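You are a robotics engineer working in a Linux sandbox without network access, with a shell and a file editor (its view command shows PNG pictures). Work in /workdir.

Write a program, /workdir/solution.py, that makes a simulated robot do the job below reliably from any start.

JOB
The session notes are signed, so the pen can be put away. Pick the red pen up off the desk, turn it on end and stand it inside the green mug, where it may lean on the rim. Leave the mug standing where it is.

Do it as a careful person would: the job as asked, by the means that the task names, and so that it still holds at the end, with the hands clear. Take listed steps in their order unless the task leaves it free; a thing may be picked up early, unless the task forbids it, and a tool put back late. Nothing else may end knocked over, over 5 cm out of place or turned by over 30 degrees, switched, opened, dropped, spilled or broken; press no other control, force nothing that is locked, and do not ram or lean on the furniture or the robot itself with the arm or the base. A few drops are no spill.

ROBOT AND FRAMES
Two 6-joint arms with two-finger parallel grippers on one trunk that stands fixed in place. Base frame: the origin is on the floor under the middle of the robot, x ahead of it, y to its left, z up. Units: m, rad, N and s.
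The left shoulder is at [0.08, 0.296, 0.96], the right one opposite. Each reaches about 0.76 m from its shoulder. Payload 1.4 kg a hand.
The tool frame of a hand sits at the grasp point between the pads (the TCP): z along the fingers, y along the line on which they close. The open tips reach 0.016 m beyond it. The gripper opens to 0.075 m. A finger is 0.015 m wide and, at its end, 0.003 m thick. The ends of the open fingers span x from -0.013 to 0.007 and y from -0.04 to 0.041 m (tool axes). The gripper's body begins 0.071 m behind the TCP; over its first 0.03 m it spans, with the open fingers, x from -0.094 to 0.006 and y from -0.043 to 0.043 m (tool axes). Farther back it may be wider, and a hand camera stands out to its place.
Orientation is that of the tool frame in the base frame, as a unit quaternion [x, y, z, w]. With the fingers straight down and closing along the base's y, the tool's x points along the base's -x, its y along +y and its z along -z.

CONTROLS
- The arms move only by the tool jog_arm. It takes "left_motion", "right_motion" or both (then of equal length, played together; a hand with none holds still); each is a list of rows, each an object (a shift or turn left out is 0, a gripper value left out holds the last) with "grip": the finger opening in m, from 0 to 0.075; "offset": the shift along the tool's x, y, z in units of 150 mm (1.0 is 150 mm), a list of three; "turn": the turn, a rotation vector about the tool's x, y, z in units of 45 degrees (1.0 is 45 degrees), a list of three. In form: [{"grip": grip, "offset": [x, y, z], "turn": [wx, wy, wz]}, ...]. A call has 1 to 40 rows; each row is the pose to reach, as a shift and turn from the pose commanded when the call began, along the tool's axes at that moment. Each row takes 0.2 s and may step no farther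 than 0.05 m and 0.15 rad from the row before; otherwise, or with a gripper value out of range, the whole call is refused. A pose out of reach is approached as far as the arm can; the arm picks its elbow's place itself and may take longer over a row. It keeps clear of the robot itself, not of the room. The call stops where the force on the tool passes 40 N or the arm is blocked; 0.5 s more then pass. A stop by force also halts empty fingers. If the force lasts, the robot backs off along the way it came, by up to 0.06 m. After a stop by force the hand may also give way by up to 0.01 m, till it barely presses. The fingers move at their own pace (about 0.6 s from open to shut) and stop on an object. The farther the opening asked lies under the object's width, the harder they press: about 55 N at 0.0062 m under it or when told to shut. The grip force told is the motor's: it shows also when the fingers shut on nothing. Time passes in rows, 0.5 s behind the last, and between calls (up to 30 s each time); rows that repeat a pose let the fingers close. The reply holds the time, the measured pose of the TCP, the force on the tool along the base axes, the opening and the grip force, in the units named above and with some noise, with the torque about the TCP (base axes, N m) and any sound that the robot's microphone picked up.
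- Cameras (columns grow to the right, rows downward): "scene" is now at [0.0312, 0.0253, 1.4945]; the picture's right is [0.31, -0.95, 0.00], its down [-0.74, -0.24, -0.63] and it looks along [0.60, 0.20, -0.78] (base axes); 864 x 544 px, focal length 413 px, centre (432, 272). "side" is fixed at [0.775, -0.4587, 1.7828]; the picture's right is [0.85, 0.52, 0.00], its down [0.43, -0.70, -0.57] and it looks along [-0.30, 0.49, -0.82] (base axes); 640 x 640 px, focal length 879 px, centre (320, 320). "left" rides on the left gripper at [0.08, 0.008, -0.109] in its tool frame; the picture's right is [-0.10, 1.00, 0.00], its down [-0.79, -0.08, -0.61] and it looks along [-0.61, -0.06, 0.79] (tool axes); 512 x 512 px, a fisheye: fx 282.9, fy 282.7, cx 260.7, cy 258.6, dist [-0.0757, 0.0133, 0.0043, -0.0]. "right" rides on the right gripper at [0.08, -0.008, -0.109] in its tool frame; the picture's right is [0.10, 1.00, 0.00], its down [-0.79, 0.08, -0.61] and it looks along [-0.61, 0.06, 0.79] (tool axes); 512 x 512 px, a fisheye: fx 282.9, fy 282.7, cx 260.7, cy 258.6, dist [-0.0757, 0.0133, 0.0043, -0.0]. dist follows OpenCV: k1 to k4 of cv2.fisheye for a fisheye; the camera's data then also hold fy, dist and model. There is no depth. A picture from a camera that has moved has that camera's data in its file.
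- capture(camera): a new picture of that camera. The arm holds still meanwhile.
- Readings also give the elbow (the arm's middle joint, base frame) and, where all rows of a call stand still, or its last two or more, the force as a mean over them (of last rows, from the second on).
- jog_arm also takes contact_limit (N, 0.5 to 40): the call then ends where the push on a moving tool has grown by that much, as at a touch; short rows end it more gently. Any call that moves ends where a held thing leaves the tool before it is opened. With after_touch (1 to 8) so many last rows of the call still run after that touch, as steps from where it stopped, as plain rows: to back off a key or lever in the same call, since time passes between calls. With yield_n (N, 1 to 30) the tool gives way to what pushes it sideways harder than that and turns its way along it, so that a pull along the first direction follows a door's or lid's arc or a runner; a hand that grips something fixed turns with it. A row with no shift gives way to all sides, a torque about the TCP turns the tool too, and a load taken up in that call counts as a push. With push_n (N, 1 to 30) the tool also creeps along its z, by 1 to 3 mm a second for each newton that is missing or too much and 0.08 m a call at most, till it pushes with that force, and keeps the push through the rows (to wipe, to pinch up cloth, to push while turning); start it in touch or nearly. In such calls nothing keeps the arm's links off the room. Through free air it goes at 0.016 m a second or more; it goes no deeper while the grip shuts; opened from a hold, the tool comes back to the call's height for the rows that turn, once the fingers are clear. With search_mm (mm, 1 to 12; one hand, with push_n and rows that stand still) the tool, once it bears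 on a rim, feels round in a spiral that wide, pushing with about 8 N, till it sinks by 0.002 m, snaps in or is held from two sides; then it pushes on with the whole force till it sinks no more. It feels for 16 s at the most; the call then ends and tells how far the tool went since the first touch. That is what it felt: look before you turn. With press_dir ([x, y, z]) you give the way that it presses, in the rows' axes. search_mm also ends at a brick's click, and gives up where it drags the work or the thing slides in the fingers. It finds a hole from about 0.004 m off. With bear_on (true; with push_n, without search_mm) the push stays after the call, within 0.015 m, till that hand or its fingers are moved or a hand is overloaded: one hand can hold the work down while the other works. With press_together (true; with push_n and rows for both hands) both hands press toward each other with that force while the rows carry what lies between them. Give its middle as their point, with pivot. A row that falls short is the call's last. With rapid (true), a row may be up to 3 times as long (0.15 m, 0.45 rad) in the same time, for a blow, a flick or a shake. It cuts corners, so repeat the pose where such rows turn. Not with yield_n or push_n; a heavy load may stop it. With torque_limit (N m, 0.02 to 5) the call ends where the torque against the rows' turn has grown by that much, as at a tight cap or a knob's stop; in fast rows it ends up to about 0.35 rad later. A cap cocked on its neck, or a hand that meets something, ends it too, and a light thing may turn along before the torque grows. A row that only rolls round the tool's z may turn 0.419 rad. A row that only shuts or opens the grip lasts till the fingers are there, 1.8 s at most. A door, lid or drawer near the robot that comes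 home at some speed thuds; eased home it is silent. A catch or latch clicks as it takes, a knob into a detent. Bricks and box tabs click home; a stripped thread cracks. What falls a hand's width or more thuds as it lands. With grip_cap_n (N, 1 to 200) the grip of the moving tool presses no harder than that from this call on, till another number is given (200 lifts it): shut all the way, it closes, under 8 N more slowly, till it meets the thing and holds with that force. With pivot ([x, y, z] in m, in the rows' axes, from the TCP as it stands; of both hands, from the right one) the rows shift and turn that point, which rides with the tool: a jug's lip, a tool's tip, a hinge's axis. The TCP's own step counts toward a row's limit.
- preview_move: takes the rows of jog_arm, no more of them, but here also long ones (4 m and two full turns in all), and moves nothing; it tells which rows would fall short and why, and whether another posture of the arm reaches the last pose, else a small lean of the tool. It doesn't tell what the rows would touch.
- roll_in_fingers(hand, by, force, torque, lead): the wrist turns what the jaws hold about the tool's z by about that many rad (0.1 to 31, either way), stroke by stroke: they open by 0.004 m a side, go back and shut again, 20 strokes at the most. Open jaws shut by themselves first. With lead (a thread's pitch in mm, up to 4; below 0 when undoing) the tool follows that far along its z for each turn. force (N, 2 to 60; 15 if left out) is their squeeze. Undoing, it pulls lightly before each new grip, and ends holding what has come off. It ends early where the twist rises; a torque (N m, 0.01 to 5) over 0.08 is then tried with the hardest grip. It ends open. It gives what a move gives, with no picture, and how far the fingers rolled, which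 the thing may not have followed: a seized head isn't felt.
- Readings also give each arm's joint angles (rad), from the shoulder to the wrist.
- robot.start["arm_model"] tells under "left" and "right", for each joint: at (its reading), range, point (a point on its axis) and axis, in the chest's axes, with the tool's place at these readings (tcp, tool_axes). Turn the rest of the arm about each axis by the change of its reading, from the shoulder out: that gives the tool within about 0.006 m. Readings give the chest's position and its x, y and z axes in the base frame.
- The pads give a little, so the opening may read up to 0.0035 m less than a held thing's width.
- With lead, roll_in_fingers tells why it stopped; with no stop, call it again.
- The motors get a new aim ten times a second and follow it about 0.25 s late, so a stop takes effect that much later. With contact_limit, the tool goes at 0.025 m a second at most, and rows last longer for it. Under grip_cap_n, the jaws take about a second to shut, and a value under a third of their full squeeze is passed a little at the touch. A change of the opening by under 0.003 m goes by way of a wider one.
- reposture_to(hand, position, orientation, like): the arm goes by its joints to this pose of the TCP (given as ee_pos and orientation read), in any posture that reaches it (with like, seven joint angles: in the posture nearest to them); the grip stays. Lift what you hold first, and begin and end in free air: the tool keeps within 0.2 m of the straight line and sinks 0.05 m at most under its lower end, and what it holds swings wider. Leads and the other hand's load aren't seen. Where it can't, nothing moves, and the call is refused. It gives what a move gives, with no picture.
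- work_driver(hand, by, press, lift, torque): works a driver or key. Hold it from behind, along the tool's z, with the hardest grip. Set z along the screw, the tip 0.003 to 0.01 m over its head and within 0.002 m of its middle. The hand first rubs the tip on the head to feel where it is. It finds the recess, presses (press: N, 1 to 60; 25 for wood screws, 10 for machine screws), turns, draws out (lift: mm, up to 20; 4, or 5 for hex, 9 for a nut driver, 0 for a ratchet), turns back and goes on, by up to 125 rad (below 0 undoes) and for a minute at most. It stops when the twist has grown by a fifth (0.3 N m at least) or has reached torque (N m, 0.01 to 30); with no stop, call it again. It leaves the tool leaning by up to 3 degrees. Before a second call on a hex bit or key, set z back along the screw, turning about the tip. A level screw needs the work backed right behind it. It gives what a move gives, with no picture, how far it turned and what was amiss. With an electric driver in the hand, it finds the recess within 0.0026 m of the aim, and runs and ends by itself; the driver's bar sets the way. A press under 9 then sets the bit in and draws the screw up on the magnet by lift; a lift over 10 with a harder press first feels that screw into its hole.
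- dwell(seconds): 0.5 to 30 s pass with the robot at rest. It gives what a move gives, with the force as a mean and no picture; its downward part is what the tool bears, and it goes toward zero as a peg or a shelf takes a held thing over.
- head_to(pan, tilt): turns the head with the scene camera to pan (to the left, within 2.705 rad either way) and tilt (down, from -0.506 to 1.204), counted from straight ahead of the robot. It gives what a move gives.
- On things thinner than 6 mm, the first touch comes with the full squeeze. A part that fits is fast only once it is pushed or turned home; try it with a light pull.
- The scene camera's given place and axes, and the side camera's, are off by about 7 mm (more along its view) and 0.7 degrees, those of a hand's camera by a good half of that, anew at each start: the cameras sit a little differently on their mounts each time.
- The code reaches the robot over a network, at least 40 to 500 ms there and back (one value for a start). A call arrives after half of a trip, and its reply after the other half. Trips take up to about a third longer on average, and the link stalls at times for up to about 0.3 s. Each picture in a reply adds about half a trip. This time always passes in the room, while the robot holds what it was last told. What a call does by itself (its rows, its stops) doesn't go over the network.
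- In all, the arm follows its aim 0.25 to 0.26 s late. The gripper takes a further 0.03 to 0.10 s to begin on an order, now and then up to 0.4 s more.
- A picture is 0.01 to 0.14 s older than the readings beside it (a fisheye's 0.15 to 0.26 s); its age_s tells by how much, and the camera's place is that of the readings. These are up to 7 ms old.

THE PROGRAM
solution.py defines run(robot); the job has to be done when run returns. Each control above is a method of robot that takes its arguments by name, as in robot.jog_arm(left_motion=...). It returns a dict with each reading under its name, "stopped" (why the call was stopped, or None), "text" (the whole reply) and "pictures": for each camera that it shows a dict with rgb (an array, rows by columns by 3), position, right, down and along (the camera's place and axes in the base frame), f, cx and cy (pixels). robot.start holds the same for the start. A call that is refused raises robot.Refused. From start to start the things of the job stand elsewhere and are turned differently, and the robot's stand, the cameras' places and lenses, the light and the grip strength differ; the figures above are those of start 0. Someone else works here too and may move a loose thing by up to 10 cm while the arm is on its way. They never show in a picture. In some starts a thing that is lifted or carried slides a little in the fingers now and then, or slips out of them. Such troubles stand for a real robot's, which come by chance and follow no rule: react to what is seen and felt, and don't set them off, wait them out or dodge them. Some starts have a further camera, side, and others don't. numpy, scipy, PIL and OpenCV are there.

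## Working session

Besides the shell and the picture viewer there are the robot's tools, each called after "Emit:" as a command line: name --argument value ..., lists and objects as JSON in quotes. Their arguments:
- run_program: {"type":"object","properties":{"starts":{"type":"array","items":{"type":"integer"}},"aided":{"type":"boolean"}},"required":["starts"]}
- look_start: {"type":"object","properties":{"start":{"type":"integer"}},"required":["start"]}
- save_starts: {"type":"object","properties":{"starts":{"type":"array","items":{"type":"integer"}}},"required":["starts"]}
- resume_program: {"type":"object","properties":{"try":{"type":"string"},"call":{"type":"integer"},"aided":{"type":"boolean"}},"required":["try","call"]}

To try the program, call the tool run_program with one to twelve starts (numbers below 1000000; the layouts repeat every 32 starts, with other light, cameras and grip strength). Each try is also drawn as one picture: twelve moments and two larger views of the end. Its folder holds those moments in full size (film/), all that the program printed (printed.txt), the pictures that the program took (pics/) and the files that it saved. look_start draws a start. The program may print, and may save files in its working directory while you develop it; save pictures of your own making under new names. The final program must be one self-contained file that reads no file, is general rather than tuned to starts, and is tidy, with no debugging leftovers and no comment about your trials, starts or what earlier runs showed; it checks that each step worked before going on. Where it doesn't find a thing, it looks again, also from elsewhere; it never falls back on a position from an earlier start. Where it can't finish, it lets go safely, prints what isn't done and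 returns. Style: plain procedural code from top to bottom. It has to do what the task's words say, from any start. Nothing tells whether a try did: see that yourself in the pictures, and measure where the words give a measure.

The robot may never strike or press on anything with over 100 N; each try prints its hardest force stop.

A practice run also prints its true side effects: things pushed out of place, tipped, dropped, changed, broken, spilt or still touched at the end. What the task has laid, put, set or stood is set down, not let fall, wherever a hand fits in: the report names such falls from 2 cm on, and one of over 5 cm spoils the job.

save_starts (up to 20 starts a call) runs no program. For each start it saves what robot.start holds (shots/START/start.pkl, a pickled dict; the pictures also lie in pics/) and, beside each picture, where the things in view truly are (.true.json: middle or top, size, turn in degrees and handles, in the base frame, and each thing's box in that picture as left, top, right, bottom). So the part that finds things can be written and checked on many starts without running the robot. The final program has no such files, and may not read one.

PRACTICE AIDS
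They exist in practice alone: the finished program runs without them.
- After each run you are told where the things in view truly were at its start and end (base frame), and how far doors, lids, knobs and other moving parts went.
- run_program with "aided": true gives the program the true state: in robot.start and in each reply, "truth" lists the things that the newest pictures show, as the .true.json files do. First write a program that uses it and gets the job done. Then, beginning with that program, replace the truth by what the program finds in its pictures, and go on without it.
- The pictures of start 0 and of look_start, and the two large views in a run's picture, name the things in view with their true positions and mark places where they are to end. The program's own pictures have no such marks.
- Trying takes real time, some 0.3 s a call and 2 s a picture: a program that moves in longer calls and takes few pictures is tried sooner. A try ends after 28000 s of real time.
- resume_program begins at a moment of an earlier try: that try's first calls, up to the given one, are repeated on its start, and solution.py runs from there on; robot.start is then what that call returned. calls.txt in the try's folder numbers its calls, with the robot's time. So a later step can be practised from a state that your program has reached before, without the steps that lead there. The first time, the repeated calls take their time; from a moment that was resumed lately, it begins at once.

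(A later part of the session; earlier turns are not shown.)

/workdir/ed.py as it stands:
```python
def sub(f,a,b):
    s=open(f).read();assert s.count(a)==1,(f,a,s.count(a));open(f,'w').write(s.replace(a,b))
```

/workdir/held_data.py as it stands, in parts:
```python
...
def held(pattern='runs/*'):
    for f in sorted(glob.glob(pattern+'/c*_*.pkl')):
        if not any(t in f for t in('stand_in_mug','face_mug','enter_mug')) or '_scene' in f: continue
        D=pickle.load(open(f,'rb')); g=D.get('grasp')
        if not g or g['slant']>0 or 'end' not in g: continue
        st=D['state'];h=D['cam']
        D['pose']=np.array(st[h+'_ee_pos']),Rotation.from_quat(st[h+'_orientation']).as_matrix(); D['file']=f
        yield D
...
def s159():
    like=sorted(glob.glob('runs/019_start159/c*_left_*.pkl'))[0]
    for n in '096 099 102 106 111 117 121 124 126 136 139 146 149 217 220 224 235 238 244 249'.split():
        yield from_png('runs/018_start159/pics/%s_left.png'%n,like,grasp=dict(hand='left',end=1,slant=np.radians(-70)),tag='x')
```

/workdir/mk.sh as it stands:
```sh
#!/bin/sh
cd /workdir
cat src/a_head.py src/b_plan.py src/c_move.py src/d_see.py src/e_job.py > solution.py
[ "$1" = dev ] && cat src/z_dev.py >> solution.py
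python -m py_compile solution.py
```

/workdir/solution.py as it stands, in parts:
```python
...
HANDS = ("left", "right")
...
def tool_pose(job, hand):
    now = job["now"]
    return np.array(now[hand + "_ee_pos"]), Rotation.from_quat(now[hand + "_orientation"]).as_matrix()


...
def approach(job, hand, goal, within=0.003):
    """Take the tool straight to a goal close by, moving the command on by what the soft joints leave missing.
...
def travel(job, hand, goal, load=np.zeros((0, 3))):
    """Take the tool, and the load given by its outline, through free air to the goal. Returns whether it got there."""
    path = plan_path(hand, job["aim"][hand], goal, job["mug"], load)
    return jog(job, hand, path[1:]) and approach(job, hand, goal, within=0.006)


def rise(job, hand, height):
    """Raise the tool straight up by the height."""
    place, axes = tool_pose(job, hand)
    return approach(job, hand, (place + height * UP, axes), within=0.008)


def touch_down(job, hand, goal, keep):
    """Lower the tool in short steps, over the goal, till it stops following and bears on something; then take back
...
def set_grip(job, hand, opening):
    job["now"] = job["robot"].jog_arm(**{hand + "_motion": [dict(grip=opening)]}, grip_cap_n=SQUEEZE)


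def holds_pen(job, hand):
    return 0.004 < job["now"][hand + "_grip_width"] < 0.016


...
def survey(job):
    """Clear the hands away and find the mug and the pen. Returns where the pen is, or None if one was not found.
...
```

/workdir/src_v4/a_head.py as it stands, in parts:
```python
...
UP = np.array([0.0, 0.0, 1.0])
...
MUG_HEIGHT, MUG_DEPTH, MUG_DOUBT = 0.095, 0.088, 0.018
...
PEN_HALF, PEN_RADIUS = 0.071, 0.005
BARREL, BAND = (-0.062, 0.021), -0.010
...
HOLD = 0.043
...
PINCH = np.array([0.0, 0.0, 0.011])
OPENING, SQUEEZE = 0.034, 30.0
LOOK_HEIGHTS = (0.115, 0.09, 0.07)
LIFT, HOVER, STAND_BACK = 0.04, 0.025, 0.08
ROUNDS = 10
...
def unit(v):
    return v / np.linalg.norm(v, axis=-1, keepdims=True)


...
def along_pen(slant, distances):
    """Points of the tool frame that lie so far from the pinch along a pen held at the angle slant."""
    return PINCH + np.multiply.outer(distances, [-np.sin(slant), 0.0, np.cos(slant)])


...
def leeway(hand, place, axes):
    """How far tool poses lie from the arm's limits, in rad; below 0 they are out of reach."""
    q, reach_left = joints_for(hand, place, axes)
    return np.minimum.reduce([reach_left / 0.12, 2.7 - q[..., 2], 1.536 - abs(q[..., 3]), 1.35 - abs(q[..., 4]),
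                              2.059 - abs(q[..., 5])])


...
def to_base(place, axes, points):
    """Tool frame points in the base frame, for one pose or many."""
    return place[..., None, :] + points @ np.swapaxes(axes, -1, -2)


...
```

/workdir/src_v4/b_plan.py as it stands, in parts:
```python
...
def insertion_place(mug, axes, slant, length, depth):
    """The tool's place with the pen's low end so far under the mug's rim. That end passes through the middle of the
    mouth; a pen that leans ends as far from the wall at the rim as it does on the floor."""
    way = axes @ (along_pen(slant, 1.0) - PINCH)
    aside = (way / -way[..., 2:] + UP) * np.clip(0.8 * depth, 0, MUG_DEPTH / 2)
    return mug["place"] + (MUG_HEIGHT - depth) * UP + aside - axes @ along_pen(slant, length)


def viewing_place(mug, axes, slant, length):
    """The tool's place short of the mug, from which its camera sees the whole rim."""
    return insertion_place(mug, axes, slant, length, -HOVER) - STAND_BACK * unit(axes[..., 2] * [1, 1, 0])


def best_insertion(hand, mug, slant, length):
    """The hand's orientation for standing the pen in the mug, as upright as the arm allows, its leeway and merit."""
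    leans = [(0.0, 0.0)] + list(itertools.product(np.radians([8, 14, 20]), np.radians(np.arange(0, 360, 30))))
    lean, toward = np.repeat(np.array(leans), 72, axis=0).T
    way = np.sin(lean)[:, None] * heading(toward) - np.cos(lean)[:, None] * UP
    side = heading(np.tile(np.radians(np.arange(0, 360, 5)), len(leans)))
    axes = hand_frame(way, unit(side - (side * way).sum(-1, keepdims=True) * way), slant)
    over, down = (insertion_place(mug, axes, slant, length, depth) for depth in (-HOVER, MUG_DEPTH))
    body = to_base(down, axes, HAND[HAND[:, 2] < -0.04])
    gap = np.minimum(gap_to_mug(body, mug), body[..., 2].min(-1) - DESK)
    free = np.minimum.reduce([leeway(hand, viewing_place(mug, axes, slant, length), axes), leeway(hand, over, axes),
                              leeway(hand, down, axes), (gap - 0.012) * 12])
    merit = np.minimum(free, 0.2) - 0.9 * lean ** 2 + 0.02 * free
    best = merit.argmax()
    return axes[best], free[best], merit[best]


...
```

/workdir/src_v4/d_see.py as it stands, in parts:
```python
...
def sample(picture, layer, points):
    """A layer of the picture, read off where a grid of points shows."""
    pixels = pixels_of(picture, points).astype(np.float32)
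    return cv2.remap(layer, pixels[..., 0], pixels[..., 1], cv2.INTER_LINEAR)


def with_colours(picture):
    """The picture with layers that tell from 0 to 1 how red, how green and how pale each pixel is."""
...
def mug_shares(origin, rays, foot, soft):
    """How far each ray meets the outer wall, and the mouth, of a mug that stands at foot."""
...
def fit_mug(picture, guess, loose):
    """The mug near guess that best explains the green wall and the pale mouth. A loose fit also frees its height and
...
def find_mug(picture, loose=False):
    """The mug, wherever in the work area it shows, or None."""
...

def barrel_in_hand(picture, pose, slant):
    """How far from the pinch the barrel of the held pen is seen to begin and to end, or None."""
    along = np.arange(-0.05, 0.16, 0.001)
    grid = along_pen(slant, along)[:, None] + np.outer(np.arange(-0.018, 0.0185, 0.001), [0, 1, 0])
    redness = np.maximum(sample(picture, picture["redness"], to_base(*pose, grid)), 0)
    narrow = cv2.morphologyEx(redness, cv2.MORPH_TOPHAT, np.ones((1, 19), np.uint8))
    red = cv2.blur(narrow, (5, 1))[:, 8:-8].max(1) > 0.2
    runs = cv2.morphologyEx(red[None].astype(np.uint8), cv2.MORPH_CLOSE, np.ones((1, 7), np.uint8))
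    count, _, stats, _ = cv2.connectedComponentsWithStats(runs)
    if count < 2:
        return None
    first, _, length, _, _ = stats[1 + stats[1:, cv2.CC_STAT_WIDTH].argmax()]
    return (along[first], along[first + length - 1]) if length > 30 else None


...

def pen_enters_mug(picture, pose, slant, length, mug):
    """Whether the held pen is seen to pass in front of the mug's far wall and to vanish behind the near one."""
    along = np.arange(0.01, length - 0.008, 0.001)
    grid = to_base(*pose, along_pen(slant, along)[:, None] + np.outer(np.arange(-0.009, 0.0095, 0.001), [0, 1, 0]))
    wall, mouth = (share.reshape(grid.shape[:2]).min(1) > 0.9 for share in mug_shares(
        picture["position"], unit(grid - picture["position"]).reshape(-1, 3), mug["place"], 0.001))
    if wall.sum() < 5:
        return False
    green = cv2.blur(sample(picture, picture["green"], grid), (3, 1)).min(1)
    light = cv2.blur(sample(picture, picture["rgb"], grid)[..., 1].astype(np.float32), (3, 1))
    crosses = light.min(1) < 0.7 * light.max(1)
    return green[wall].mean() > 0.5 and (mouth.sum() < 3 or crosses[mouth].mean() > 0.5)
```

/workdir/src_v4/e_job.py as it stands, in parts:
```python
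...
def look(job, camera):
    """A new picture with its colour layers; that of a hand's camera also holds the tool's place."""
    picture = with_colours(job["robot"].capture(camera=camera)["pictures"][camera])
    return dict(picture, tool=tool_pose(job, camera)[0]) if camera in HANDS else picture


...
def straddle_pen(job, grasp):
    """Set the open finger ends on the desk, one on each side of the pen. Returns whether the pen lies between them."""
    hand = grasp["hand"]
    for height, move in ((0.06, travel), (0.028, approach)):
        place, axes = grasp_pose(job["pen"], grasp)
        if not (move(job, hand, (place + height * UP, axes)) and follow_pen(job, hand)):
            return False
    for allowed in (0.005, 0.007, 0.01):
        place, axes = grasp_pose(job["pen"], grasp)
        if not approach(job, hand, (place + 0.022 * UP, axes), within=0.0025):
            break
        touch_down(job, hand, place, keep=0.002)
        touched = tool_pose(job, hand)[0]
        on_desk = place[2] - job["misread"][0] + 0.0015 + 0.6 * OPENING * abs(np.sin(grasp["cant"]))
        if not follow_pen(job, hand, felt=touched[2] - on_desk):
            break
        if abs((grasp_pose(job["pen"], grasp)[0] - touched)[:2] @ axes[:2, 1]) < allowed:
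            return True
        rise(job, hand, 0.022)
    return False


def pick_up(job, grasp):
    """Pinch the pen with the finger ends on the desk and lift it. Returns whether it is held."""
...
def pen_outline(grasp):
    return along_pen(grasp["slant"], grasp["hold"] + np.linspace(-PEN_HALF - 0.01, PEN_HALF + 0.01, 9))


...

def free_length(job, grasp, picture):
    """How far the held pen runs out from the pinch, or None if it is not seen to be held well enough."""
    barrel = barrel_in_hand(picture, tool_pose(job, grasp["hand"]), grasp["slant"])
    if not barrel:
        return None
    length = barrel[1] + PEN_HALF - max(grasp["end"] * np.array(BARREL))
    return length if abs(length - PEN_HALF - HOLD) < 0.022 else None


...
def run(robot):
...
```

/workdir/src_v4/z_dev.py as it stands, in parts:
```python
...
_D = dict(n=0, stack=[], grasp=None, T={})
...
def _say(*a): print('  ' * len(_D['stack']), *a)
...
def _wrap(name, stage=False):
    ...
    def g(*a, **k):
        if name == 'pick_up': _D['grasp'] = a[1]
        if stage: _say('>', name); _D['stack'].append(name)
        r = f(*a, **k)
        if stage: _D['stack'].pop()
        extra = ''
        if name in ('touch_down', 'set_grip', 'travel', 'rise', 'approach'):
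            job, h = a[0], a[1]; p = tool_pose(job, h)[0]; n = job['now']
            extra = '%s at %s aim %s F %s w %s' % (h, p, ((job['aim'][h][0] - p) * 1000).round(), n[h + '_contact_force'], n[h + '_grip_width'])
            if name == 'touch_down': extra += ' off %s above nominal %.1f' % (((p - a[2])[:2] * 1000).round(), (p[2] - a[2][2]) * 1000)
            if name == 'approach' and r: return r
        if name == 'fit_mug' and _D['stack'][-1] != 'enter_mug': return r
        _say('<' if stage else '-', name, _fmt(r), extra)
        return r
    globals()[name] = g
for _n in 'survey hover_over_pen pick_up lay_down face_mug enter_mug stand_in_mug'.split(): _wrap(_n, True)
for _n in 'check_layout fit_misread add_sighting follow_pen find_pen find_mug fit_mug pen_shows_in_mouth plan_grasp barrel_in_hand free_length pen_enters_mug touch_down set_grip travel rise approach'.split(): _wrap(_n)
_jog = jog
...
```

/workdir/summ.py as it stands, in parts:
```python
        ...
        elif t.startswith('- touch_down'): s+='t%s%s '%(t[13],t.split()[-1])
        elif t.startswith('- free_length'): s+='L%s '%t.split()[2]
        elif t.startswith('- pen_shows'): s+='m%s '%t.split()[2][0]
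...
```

```bash
cd /workdir && cat > edit5.py <<'E'
import re
from ed import sub
def replace_def(file, name, new):
    s = open(file).read()
    m = re.search(r'^def %s\(.*?(?=^def |\Z)' % name, s, re.S | re.M)
    open(file, 'w').write(s[:m.start()] + new.strip('\n') + '\n\n\n' + s[m.end():])

replace_def('src/b_plan.py', 'viewing_place', '''
def viewing_pose(mug, axes, slant, length, nod=0.0):
    """The tool pose short of the mug, pitched down till its camera sees the rim and the wall, and by nod more."""
    place = insertion_place(mug, axes, slant, length, -HOVER) - STAND_BACK * unit(axes[..., 2] * [1, 1, 0])
    rim = ((mug["place"] + MUG_HEIGHT * UP - place)[..., None] * axes).sum(-2)
    pitch = np.maximum(rim[..., :1] - IN_VIEW, 0) / rim[..., 2:] + nod
    return place, axes @ Rotation.from_rotvec(pitch * [0, 1, 0]).as_matrix()
''')
sub('src/b_plan.py', 'leeway(hand, viewing_place(mug, axes, slant, length), axes)', 'leeway(hand, *viewing_pose(mug, axes, slant, length))')
sub('src/a_head.py', 'LIFT, HOVER, STAND_BACK = 0.04, 0.025, 0.08', 'LIFT, HOVER, STAND_BACK, IN_VIEW = 0.04, 0.025, 0.08, 0.095')

replace_def('src/d_see.py', 'barrel_in_hand', '''
def strip_along_pen(pose, slant, along):
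    """A grid of base frame points on and beside a held pen, a row for each distance from the pinch."""
    return to_base(*pose, along_pen(slant, along)[:, None] + np.outer(np.arange(-18, 19) / 1000, [0, 1, 0]))


def marks_in_hand(picture, pose, slant, span):
    """How far from the pinch the band and the barrel's outer end seem to lie, if the pen is held at the angle slant,
    or None if they do not show. span is how far apart they lie on the pen."""
    along = np.arange(-0.05, 0.16, 0.0005)
    redness = np.maximum(sample(picture, picture["redness"], strip_along_pen(pose, slant, along)), 0)
    narrow = cv2.blur(cv2.morphologyEx(redness, cv2.MORPH_TOPHAT, np.ones((1, 19), np.uint8)), (5, 1))[:, 8:-8]
    red = cv2.morphologyEx((narrow.max(1) > 0.2).astype(np.uint8), cv2.MORPH_CLOSE, np.ones((15, 1), np.uint8))
    runs = cv2.connectedComponentsWithStats(red)[2][1:, [cv2.CC_STAT_TOP, cv2.CC_STAT_HEIGHT]]
    first, count = max(runs, key=lambda run: run[1], default=(0, 0))
    if count < 50:
        return None
    last = first + count - 1
    profile = cv2.blur(redness, (7, 1))[:, 8 + narrow[first:last][-int(2600 * span):].mean(0).argmax()]
    end = along[np.flatnonzero(profile[:last + 8] >= 0.5 * np.median(profile[last - 24:last - 4]))[-1]]
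    dip = cv2.morphologyEx(profile, cv2.MORPH_BLACKHAT, np.ones((11, 1), np.uint8)).ravel()
    dip[abs((end - along) / span - 0.85) > 0.35] = 0
    if dip.max() < 0.1:
        return None
    return np.array([np.average(along, weights=dip ** 2 * (abs(along - along[dip.argmax()]) < 0.002)), end])


def marks_at_slants(picture, pose, slant, marks, slants):
    """How far from the pinch the marks, as seen on a pen at the angle slant, would lie at each of the other slants."""
    camera = (picture["position"] - pose[0]) @ pose[1]
    sights = along_pen(slant, marks) - camera
    normals = np.cross(sights, [0.0, 1.0, 0.0])
    ways = np.array([along_pen(other, 1.0) - PINCH for other in slants])
    return normals @ (camera - PINCH) / (ways @ normals.T)
''')
replace_def('src/d_see.py', 'pen_enters_mug', '''
def pen_against_mug(picture, pose, slant, length, mug):
    """Whether the held pen is seen to pass in front of the mug's far wall, and whether it is seen to vanish behind
    the near one. Each is None where too little of the pen lines up with that wall."""
    along = np.arange(0.01, length - 0.008, 0.001)
    grid = strip_along_pen(pose, slant, along)
    wall, mouth = (share.reshape(grid.shape[:2])[:, 9:-9].min(1) > 0.9 for share in mug_shares(
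        picture["position"], unit(grid - picture["position"]).reshape(-1, 3), mug["place"], 0.001))
    mouth &= along < length - 0.016
    green = cv2.blur(sample(picture, picture["green"], grid), (3, 1))[:, 9:-9].min(1)
    light = cv2.blur(sample(picture, picture["rgb"], grid)[..., 1].astype(np.float32), (3, 1)) + 5
    shade = (light / cv2.morphologyEx(light, cv2.MORPH_CLOSE, np.ones((1, 17), np.uint8)))[:, 10:-10].min(1)
    return (bool(np.median(shade[mouth]) < 0.77) if mouth.sum() >= 5 else None,
            bool(green[wall].mean() > 0.5) if wall.sum() >= 12 else None)
''')

replace_def('src/e_job.py', 'pick_up', '''
def pinch_pen(job, grasp):
    """Pinch the pen with the finger ends on the desk. Returns whether it is held."""
    hand = grasp["hand"]
    if not straddle_pen(job, grasp):
        return False
    set_grip(job, hand, 0.018)
    touch_down(job, hand, tool_pose(job, hand)[0], keep=0.002 + 0.006 * abs(np.sin(grasp["cant"])))
    set_grip(job, hand, 0.0)
    return holds_pen(job, hand)
''')
replace_def('src/e_job.py', 'free_length', '''
def measure_hold(job, held, picture):
    """Bring the slant and the free length of the held pen up to date, as it may swivel and slide in the fingers. The
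    first picture, with the pen still on the desk, tells the span of its marks. Returns whether it is held well."""
    pose, outer = tool_pose(job, held["hand"]), max(held["end"] * np.array(BARREL))
    marks = marks_in_hand(picture, pose, held["slant"], outer - held["end"] * BAND)
    if marks is None:
        return False
    slants = np.radians(np.arange(-90, -15))
    band, end = marks_at_slants(picture, pose, held["slant"], marks, slants).T
    best = abs(end - band - held.setdefault("span", marks[1] - marks[0])).argmin()
    swivelled = abs(slants[best] - held["slant"]) > np.radians(7)
    held.update(slant=slants[best] if swivelled else held["slant"],
                length=(end[best] if swivelled else marks[1]) + PEN_HALF - outer)
    return held["slant"] < np.radians(-30) and abs(held["length"] - PEN_HALF - HOLD) < 0.022
''')
replace_def('src/e_job.py', 'face_mug', '''
def face_mug(job, held):
    """Carry the pen, upright, to just short of the mug and measure the mug and the hold from there. Returns the
    hand's axes for going in, or None."""
    hand, nod = held["hand"], 0.0
    for _ in range(5):
        slant, length = held["slant"], held["length"]
        axes, free, _ = best_insertion(hand, job["mug"], slant, length)
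        if free < -0.05 or not travel(job, hand, viewing_pose(job["mug"], axes, slant, length, nod), pen_outline(held)):
            break
        picture = look(job, hand)
        close_up = find_mug(picture, loose=True)
        mug = close_up or find_mug(look(job, "scene"))
        if not measure_hold(job, held, picture):
            break
        if mug and np.linalg.norm((mug["place"] - job["mug"]["place"])[:2]) > 0.035:
            job["mug"] = mug
        elif not close_up:
            nod += 0.1
        else:
            job["mug"] = dict(job["mug"], place=mug["place"])
            if held["slant"] == slant:
                return axes
    return None
''')
replace_def('src/e_job.py', 'enter_mug', '''
def hover_over_mug(job, held, axes):
    """Bring the pen over the mug's mouth. Returns whether the mug and the hold are still as they were measured."""
    hand, slant = held["hand"], held["slant"]
    if not approach(job, hand, (insertion_place(job["mug"], axes, slant, held["length"], -HOVER), axes)):
        return False
    picture = look(job, hand)
    foot, shows, areas = fit_mug(picture, job["mug"]["place"], loose=False)
    moved = areas[1] > 0.001 and (shows[1] < 0.35 or np.linalg.norm(foot - job["mug"]["place"]) > 0.027)
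    return measure_hold(job, held, picture) and held["slant"] == slant and not moved


def enter_mug(job, held, axes):
    """Lower the pen into the mug in stages, checking each by the hand's camera. Returns whether it is seen inside."""
    hand, slant, length = held["hand"], held["slant"], held["length"]
    for depth in (0.02, 0.045, 0.066):
        if not approach(job, hand, (insertion_place(job["mug"], axes, slant, length, depth), axes)):
            break
        picture = look(job, hand)
        foot, shows, _ = fit_mug(picture, job["mug"]["place"], loose=True)
        if shows[0] < 0.7 or np.linalg.norm((foot - job["mug"]["place"])[:2]) > 0.027:
            break
        job["mug"] = dict(job["mug"], place=foot)
        crosses, vanishes = pen_against_mug(picture, tool_pose(job, hand), slant, length, job["mug"])
        if crosses is False or vanishes is False:
            break
        if vanishes and depth > 0.02:
            return True
    return False
''')
replace_def('src/e_job.py', 'stand_in_mug', '''
def stand_in_mug(job, held):
    """Stand the held pen on the mug's floor, let go and draw the hand away. Returns whether that was done."""
    hand = held["hand"]
    for _ in range(3):
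        axes = face_mug(job, held)
        if axes is None:
            break
        inside = hover_over_mug(job, held, axes) and enter_mug(job, held, axes)
        over, floor = (insertion_place(job["mug"], axes, held["slant"], held["length"], depth)
                       for depth in (-HOVER, MUG_DEPTH))
        if inside and approach(job, hand, (floor + 0.02 * UP, axes)):
            touch_down(job, hand, floor, keep=0.001)
            set_grip(job, hand, OPENING)
            rise(job, hand, 0.07)
            # From here on paths have to clear the pen that stands out of the mug.
            job.update(stood=True, mug=dict(job["mug"], place=job["mug"]["place"] + 0.05 * UP))
            return True
        rise(job, hand, max(over[2] - tool_pose(job, hand)[0][2], 0.0))
        if not holds_pen(job, hand):
            break
    return False
''')
sub('src/e_job.py', '''    hand = grasp["hand"]
    if pick_up(job, grasp) and "move" not in grasp and stand_in_mug(job, grasp):
        return
''', '''    hand, held = grasp["hand"], dict(grasp)
    if pinch_pen(job, grasp):
        job["picked"] = True
        ready = "move" not in grasp and measure_hold(job, held, look(job, hand))
        if rise(job, hand, LIFT) and holds_pen(job, hand) and ready and stand_in_mug(job, held):
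            return
''')
# dev wrapper
sub('src/z_dev.py', "if name == 'pick_up': _D['grasp'] = a[1]", "if name == 'pinch_pen': _D['grasp'] = a[1]")
sub('src/z_dev.py', "'survey hover_over_pen pick_up lay_down face_mug enter_mug stand_in_mug'", "'survey hover_over_pen pinch_pen lay_down face_mug hover_over_mug enter_mug stand_in_mug'")
sub('src/z_dev.py', "barrel_in_hand free_length pen_enters_mug", "marks_in_hand measure_hold pen_against_mug")
sub('src/z_dev.py', "_D['stack'][-1] != 'enter_mug'", "_D['stack'][-1] not in ('enter_mug', 'hover_over_mug')")
sub('src/z_dev.py', "        _say('<' if stage else '-'", "        if name == 'measure_hold': extra = 'slant %.0f length %.3f span %.4f' % (np.degrees(a[1]['slant']), a[1].get('length', 0), a[1].get('span', 0))\n        _say('<' if stage else '-'")
sub('summ.py', "elif t.startswith('- free_length'): s+='L%s '%t.split()[2]", "elif t.startswith('- measure_hold'): s+='H%s%s/%s '%(t.split()[2][0],t.split()[4],t.split()[6][2:])\n        elif t.startswith('- pen_against'): s+='e%s%s '%(t.split()[2][1],t.split()[3][0])")
E
python edit5.py && ./mk.sh && awk 'length>120' solution.py && python -m pyflakes solution.py; wc -l solution.py; tail -5 src/d_see.py | cat -A | cut -c1-60
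cat > t_held2.py <<'E'
import sys,itertools
from held_data import *
exec(open('solution.py').read())
for k,G in itertools.groupby(list(held())+list(s159()),key=lambda D:D['file'].split('/')[1]):
    s=k+' ';H=None;n=0
    for D in G:
        g=D['grasp']
        if D['tag']=='stand_in_mug' or H is None or D['file'][-12:-9]=='217': H=dict(g);s+='| %d %d: '%(g['end'],round(np.degrees(g['slant'])));n=0
        n=0 if D['tag']=='face_mug' else n+1
        if D['tag']=='enter_mug' and n>1: continue
        job=dict(now={D['cam']+'_ee_pos':D['pose'][0],D['cam']+'_orientation':Rotation.from_matrix(D['pose'][1]).as_quat()})
        ok=measure_hold(job,H,with_colours(D['pic']))
        s+='%s%+.0f/%.0f '%('' if ok else 'BAD',np.degrees(H['slant']-g['slant']),H.get('length',0)*1000)
    if 'BAD' in s or re.search(r'[+-][1-9]\d*/',s) if (re:=__import__('re')) else 0: print(s[:400])
E
timeout 500 python t_held2.py
```

```text
1037 solution.py
    shade = (light / cv2.morphologyEx(light, cv2.MORPH_CLOSE
    return (bool(np.median(shade[mouth]) < 0.77) if mouth.su
            bool(green[wall].mean() > 0.5) if wall.sum() >= 
$
$
014_start39 | 1 -70: +0/110 +8/110 +8/110 
018_start159 | 1 -70: +0/117 +25/121 +25/121 +25/122 +35/122 +35/116 +35/116 +35/116 BAD+44/125 BAD+44/119 BAD+44/119 BAD+44/120 BAD+44/118 | 1 -70: +0/117 +23/121 +23/122 +23/121 +23/121 +23/121 +32/121 
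python3.13: No module named pyflakes
```

```bash
cd /workdir && python - <<'E'
from held_data import *
exec(open('solution.py').read())
D=next(s159());H=dict(D['grasp'])
job=dict(now={'left_ee_pos':D['pose'][0],'left_orientation':Rotation.from_matrix(D['pose'][1]).as_quat()})
measure_hold(job,H,with_colours(D['pic']));print(H)
E
./mk.sh dev && cat >> solution.py <<'E'

def _run(robot):
    job = dict(robot=robot, picked=True, stood=False, hands=HANDS, tolerance=0.045)
    job["now"] = robot.dwell(seconds=0.5)
    job["aim"] = {hand: tool_pose(job, hand) for hand in HANDS}
    job["mug"] = find_mug(look(job, "left"), loose=True)
    held = dict(hand="left", end=1, slant=np.radians(-70), hold=HOLD, length=0.117, span=0.0325)
    _D['grasp'] = held
    print(stand_in_mug(job, held))
    print(survey(job))
E
```

```text
{'hand': 'left', 'end': 1, 'slant': np.float64(-1.2217304763960306), 'span': np.float64(0.032877969630964954), 'length': np.float64(0.11650000000000009)}
```

Emit:
resume_program --try "018_start159" --call 81 --aided true

```text
start 159: the program crashed; ended at 113 s after 2 calls; force stops 0; side effects: pen is still touched; picture: runs/023_start159/film.png
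truly, at the start (base frame, m): pen middle [0.607, 0.026, 0.765], turned -26.0 degrees; mug top [0.611, -0.113, 0.767], turned -179.0 degrees; sticky notes middle [0.45, 0.36, 0.765], turned -78.0 degrees; headphone lead middle [0.535, 0.542, 0.765]; mug middle [0.593, -0.113, 0.807], turned -179.0 degrees; headphone plug middle [0.652, 0.36, 0.767], turned -90.0 degrees
truly, at the end (base frame, m): pen middle [0.565, -0.077, 0.953], turned -28.0 degrees; mug top [0.611, -0.113, 0.767], turned -179.0 degrees; mug middle [0.593, -0.113, 0.807], turned -179.0 degrees; control key middle [0.783, -0.051, 0.767], slid to -0.0 (shut 0.0, open 0.001); fn key middle [0.783, -0.076, 0.767], slid to -0.0 (shut 0.0, open 0.001); alt key middle [0.783, -0.099, 0.767], slid to -0.0 (shut 0.0, open 0.001); shift key middle [0.801, -0.057, 0.767], slid to -0.0 (shut 0.0, open 0.001); letter z key middle [0.801, -0.087, 0.767], slid to -0.0 (shut 0.0, open 0.001); letter x key middle [0.802, -0.105, 0.767], slid to -0.0 (shut 0.0, open 0.001); letter c key middle [0.802, -0.123, 0.767], slid to -0.0 (shut 0.0, open 0.001); space bar middle [0.784, -0.174, 0.767], slid to -0.0 (shut 0.0, open 0.001); letter v key middle [0.802, -0.142, 0.767], slid to -0.0 (shut 0.0, open 0.001); caps key middle [0.819, -0.053, 0.768], slid to -0.0 (shut 0.0, open 0.001); letter a key middle [0.82, -0.078, 0.768], slid to -0.0 (shut 0.0, open 0.001); letter b key middle [0.802, -0.16, 0.767], slid to -0.0 (shut 0.0, open 0.001); letter s key middle [0.82, -0.096, 0.768], slid to -0.0 (shut 0.0, open 0.001)
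truly, parts that move: control key slides from 0 (shut) to 1 (open) mm: -0 at the start, -0 to -0 on the way, -0 at the end; fn key slides from 0 (shut) to 1 (open) mm: -0 at the start, -0 to -0 on the way, -0 at the end; shift key slides from 0 (shut) to 1 (open) mm: -0 at the start, -0 to -0 on the way, -0 at the end; caps key slides from 0 (shut) to 1 (open) mm: -0 at the start, -0 to -0 on the way, -0 at the end; alt key slides from 0 (shut) to 1 (open) mm: -0 at the start, -0 to -0 on the way, -0 at the end; tab key slides from 0 (shut) to 1 (open) mm: -0 at the start, -0 to -0 on the way, -0 at the end; space bar slides from 0 (shut) to 1 (open) mm: -0 at the start, -0 to -0 on the way, -0 at the end; pitch bend wheel turns from 0 (shut) to 35 (open) degrees: -0 at the start, -0 to -0 on the way, -0 at the end
Traceback (most recent call last):
  File "solution.py", line 1097, in run
    try: _run(robot)
         ~~~~^^^^^^^
  File "solution.py", line 1106, in _run
    job["mug"] = find_mug(look(job, "left"), loose=True)
                          ~~~~^^^^^^^^^^^^^
  File "solution.py", line 1061, in look
    pickle.dump(dict(pic=r['pictures'][camera], truth=T, state={k: v for k, v in job['now'].items() if k not in ('truth', 'text', 'pictures')}, tag=tag, cam=camera, grasp=_D['grasp'], mug=job['mug'], pen=job.get('pen')),
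                                                                                                                                                                                            ~~~^^^^^^^
KeyError: 'mug'
```

```bash
cd /workdir && cut -c1-190 runs/023_start159/log.txt
```

```text
(no output)
```

```bash
cd /workdir && sed -i 's/job = dict(robot=robot, picked=True/job = dict(robot=robot, mug=UNSEEN_MUG, picked=True/; s/span=0.0325/span=0.0329/' solution.py
```

```text
(no output)
```

Emit:
resume_program --try "018_start159" --call 81 --aided true

```text
start 159: the program crashed; ended at 113 s after 2 calls; force stops 0; side effects: pen is still touched; picture: runs/024_start159/film.png
truly, at the start (base frame, m): pen middle [0.607, 0.026, 0.765], turned -26.0 degrees; mug top [0.611, -0.113, 0.767], turned -179.0 degrees; sticky notes middle [0.45, 0.36, 0.765], turned -78.0 degrees; headphone lead middle [0.535, 0.542, 0.765]; mug middle [0.593, -0.113, 0.807], turned -179.0 degrees; headphone plug middle [0.652, 0.36, 0.767], turned -90.0 degrees
truly, at the end (base frame, m): pen middle [0.565, -0.077, 0.953], turned -28.0 degrees; mug top [0.611, -0.113, 0.767], turned -179.0 degrees; mug middle [0.593, -0.113, 0.807], turned -179.0 degrees; control key middle [0.783, -0.051, 0.767], slid to -0.0 (shut 0.0, open 0.001); fn key middle [0.783, -0.076, 0.767], slid to -0.0 (shut 0.0, open 0.001); alt key middle [0.783, -0.099, 0.767], slid to -0.0 (shut 0.0, open 0.001); shift key middle [0.801, -0.057, 0.767], slid to -0.0 (shut 0.0, open 0.001); letter z key middle [0.801, -0.087, 0.767], slid to -0.0 (shut 0.0, open 0.001); letter x key middle [0.802, -0.105, 0.767], slid to -0.0 (shut 0.0, open 0.001); letter c key middle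 [0.802, -0.123, 0.767], slid to -0.0 (shut 0.0, open 0.001); space bar middle [0.784, -0.174, 0.767], slid to -0.0 (shut 0.0, open 0.001); letter v key middle [0.802, -0.142, 0.767], slid to -0.0 (shut 0.0, open 0.001); caps key middle [0.819, -0.053, 0.768], slid to -0.0 (shut 0.0, open 0.001); letter a key middle [0.82, -0.078, 0.768], slid to -0.0 (shut 0.0, open 0.001); letter b key middle [0.802, -0.16, 0.767], slid to -0.0 (shut 0.0, open 0.001); letter s key middle [0.82, -0.096, 0.768], slid to -0.0 (shut 0.0, open 0.001)
truly, parts that move: control key slides from 0 (shut) to 1 (open) mm: -0 at the start, -0 to -0 on the way, -0 at the end; fn key slides from 0 (shut) to 1 (open) mm: -0 at the start, -0 to -0 on the way, -0 at the end; shift key slides from 0 (shut) to 1 (open) mm: -0 at the start, -0 to -0 on the way, -0 at the end; caps key slides from 0 (shut) to 1 (open) mm: -0 at the start, -0 to -0 on the way, -0 at the end; alt key slides from 0 (shut) to 1 (open) mm: -0 at the start, -0 to -0 on the way, -0 at the end; tab key slides from 0 (shut) to 1 (open) mm: -0 at the start, -0 to -0 on the way, -0 at the end; space bar slides from 0 (shut) to 1 (open) mm: -0 at the start, -0 to -0 on the way, -0 at the end; pitch bend wheel turns from 0 (shut) to 35 (open) degrees: -0 at the start, -0 to -0 on the way, -0 at the end
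Traceback (most recent call last):
  File "solution.py", line 1097, in run
    try: _run(robot)
         ~~~~^^^^^^^
  File "solution.py", line 1106, in _run
    job["mug"] = find_mug(look(job, "left"), loose=True)
                 ~~~~~~~~^^^^^^^^^^^^^^^^^^^^^^^^^^^^^^^
  File "solution.py", line 1074, in g
    r = f(*a, **k)
  File "solution.py", line 664, in find_mug
    foot, shows, areas = fit_mug(picture, feet[score.argmax()], loose)
                         ~~~~~~~^^^^^^^^^^^^^^^^^^^^^^^^^^^^^^^^^^^^^^
  File "solution.py", line 1082, in g
    if name == 'fit_mug' and _D['stack'][-1] not in ('enter_mug', 'hover_over_mug'): return r
                             ~~~~~~~~~~~^^^^
IndexError: list index out of range
```

```bash
cd /workdir && cut -c1-190 runs/024_start159/log.txt
```

```text
 LOOK 1 left  TRUE pen [0.565, -0.077, 0.953] yaw -28.0 tilt 109 z [0.885, 1.022] mug [ 0.612 -0.113]
```

```bash
cd /workdir && sed -i "s/^    job\[\"now\"\] = robot.dwell(seconds=0.5)/    _D['stack'].append('test'); job[\"now\"] = robot.dwell(seconds=0.5)/" solution.py && tail -10 solution.py
```

```text
def _run(robot):
    job = dict(robot=robot, mug=UNSEEN_MUG, picked=True, stood=False, hands=HANDS, tolerance=0.045)
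    _D['stack'].append('test'); job["now"] = robot.dwell(seconds=0.5)
    job["aim"] = {hand: tool_pose(job, hand) for hand in HANDS}
    job["mug"] = find_mug(look(job, "left"), loose=True)
    held = dict(hand="left", end=1, slant=np.radians(-70), hold=HOLD, length=0.117, span=0.0329)
    _D['grasp'] = held
    print(stand_in_mug(job, held))
    print(survey(job))
```

Emit:
resume_program --try "018_start159" --call 81 --aided true

```text
start 159: the program ran to its end; ended at 186 s after 51 calls; force stops 0; side effects: none; picture: runs/025_start159/film.png
truly, at the start (base frame, m): pen middle [0.607, 0.026, 0.765], turned -26.0 degrees; mug top [0.611, -0.113, 0.767], turned -179.0 degrees; sticky notes middle [0.45, 0.36, 0.765], turned -78.0 degrees; headphone lead middle [0.535, 0.542, 0.765]; mug middle [0.593, -0.113, 0.807], turned -179.0 degrees; headphone plug middle [0.652, 0.36, 0.767], turned -90.0 degrees
truly, at the end (base frame, m): pen middle [0.602, -0.116, 0.826], turned -23.0 degrees; mug top [0.611, -0.113, 0.767], turned -179.0 degrees; sticky notes middle [0.45, 0.36, 0.765], turned -78.0 degrees; headphone lead middle [0.535, 0.542, 0.765]; headphone plug middle [0.652, 0.36, 0.767], turned -90.0 degrees
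truly, parts that move: control key slides from 0 (shut) to 1 (open) mm: -0 at the start, -0 to -0 on the way, -0 at the end; fn key slides from 0 (shut) to 1 (open) mm: -0 at the start, -0 to -0 on the way, -0 at the end; shift key slides from 0 (shut) to 1 (open) mm: -0 at the start, -0 to -0 on the way, -0 at the end; caps key slides from 0 (shut) to 1 (open) mm: -0 at the start, -0 to -0 on the way, -0 at the end; alt key slides from 0 (shut) to 1 (open) mm: -0 at the start, -0 to -0 on the way, -0 at the end; tab key slides from 0 (shut) to 1 (open) mm: -0 at the start, -0 to -0 on the way, -0 at the end; space bar slides from 0 (shut) to 1 (open) mm: -0 at the start, -0 to -0 on the way, -0 at the end; pitch bend wheel turns from 0 (shut) to 35 (open) degrees: -0 at the start, -0 to -0 on the way, -0 at the end
in the mug rounds 0
```

```bash
cd /workdir && cut -c1-190 runs/025_start159/log.txt
```

```text
   LOOK 1 left  TRUE pen [0.565, -0.077, 0.953] yaw -28.0 tilt 109 z [0.885, 1.022] mug [ 0.612 -0.113]
   - find_mug {place=[ 0.603 -0.116  0.767] handles=1} 
   > stand_in_mug
     > face_mug
       - travel True left at [ 0.529 -0.064  1.012] aim [  1.  -1. -15.] F [-0.6, 1.2, 1.4] w 0.0091
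       LOOK 2 left  TRUE pen [0.556, -0.078, 0.962] yaw -26.0 tilt 107 z [0.893, 1.031] mug [ 0.612 -0.113]
       - find_mug {place=[ 0.602 -0.115  0.767] handles=1} 
       - marks_in_hand [0.034 0.058] 
       - measure_hold True slant -44 length 0.121 span 0.0329
       - travel True left at [ 0.504 -0.052  1.011] aim [-1.  1. -2.] F [4.6, -1.5, 0.1] w 0.0091
       LOOK 3 left  TRUE pen [0.526, -0.061, 0.957] yaw -16.0 tilt 102 z [0.887, 1.028] mug [ 0.612 -0.113]
       - find_mug {place=[ 0.602 -0.117  0.768] handles=2} 
       - marks_in_hand [0.037 0.071] 
       - measure_hold True slant -44 length 0.121 span 0.0329
     < face_mug R 
     > hover_over_mug
       LOOK 4 left  TRUE pen [0.59, -0.108, 0.956] yaw -14.0 tilt 101 z [0.885, 1.027] mug [ 0.612 -0.113]
       - fit_mug ([ 0.606 -0.113  0.768] (0.911 0.9678) (0.001483 0.00334)) 
       - marks_in_hand [0.038 0.071] 
       - measure_hold True slant -44 length 0.121 span 0.0329
     < hover_over_mug True 
     > enter_mug
       LOOK 5 left  TRUE pen [0.593, -0.11, 0.909] yaw -15.0 tilt 101 z [0.838, 0.98] mug [ 0.612 -0.113]
       - fit_mug ([ 0.607 -0.112  0.766] (0.96 0.9086) (0.003687 0.00262)) 
       - pen_against_mug (True None) 
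       LOOK 6 left  TRUE pen [0.602, -0.104, 0.877] yaw -13.0 tilt 101 z [0.806, 0.948] mug [ 0.612 -0.113]
       - fit_mug ([ 0.607 -0.112  0.766] (0.9679 0.8523) (0.005122 0.001897)) 
       - pen_against_mug (True True) 
     < enter_mug True 
     - touch_down True left at [ 0.59  -0.103  0.888] aim [ -8.   7. -22.] F [-1.7, 1.8, 0.3] w 0.0091 off [ 6. -5.] above nominal -8.0
     - set_grip None left at [ 0.586 -0.1    0.882] aim [ -4.   4. -16.] F [-1.8, 1.8, 0.6] w 0.0341
     - rise True left at [ 0.586 -0.1    0.955] aim [-1.  1.  2.] F [11.2, -8.1, 1.2] w 0.0341
   < stand_in_mug True 
True
   > survey
     - travel True left at [0.551 0.119 1.004] aim [ -1.   1. -12.] F [-0.5, 1.6, 1.0] w 0.0341
     LOOK 7 left  TRUE pen [0.602, -0.116, 0.826] yaw -23.0 tilt 76 z [0.763, 0.889] mug [ 0.612 -0.113]
     - find_mug None 
     - find_pen None 
     - travel True right at [ 0.548 -0.122  1.002] aim [ 2.  2. -2.] F [-6.9, -3.8, -2.6] w 0.075
     LOOK 8 right  TRUE pen [0.602, -0.116, 0.826] yaw -23.0 tilt 76 z [0.763, 0.889] mug [ 0.612 -0.113]
     - find_mug {place=[ 0.607 -0.117  0.76 ] handles=2} 
     - find_pen {place=[ 0.62  -0.103  0.765] way=[ 0.371 -0.929 -0.   ] sure=0.5842 ends=R} 
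     - pen_shows_in_mouth True 
   < survey in the mug 
in the mug
```

```bash
cd /workdir && ./mk.sh dev && tail -2 solution.py | cut -c1-80
```

```text
        sys.stdout = out
    print(open('log.txt').read().splitlines()[-1], 'rounds', open('log.txt').rea
```

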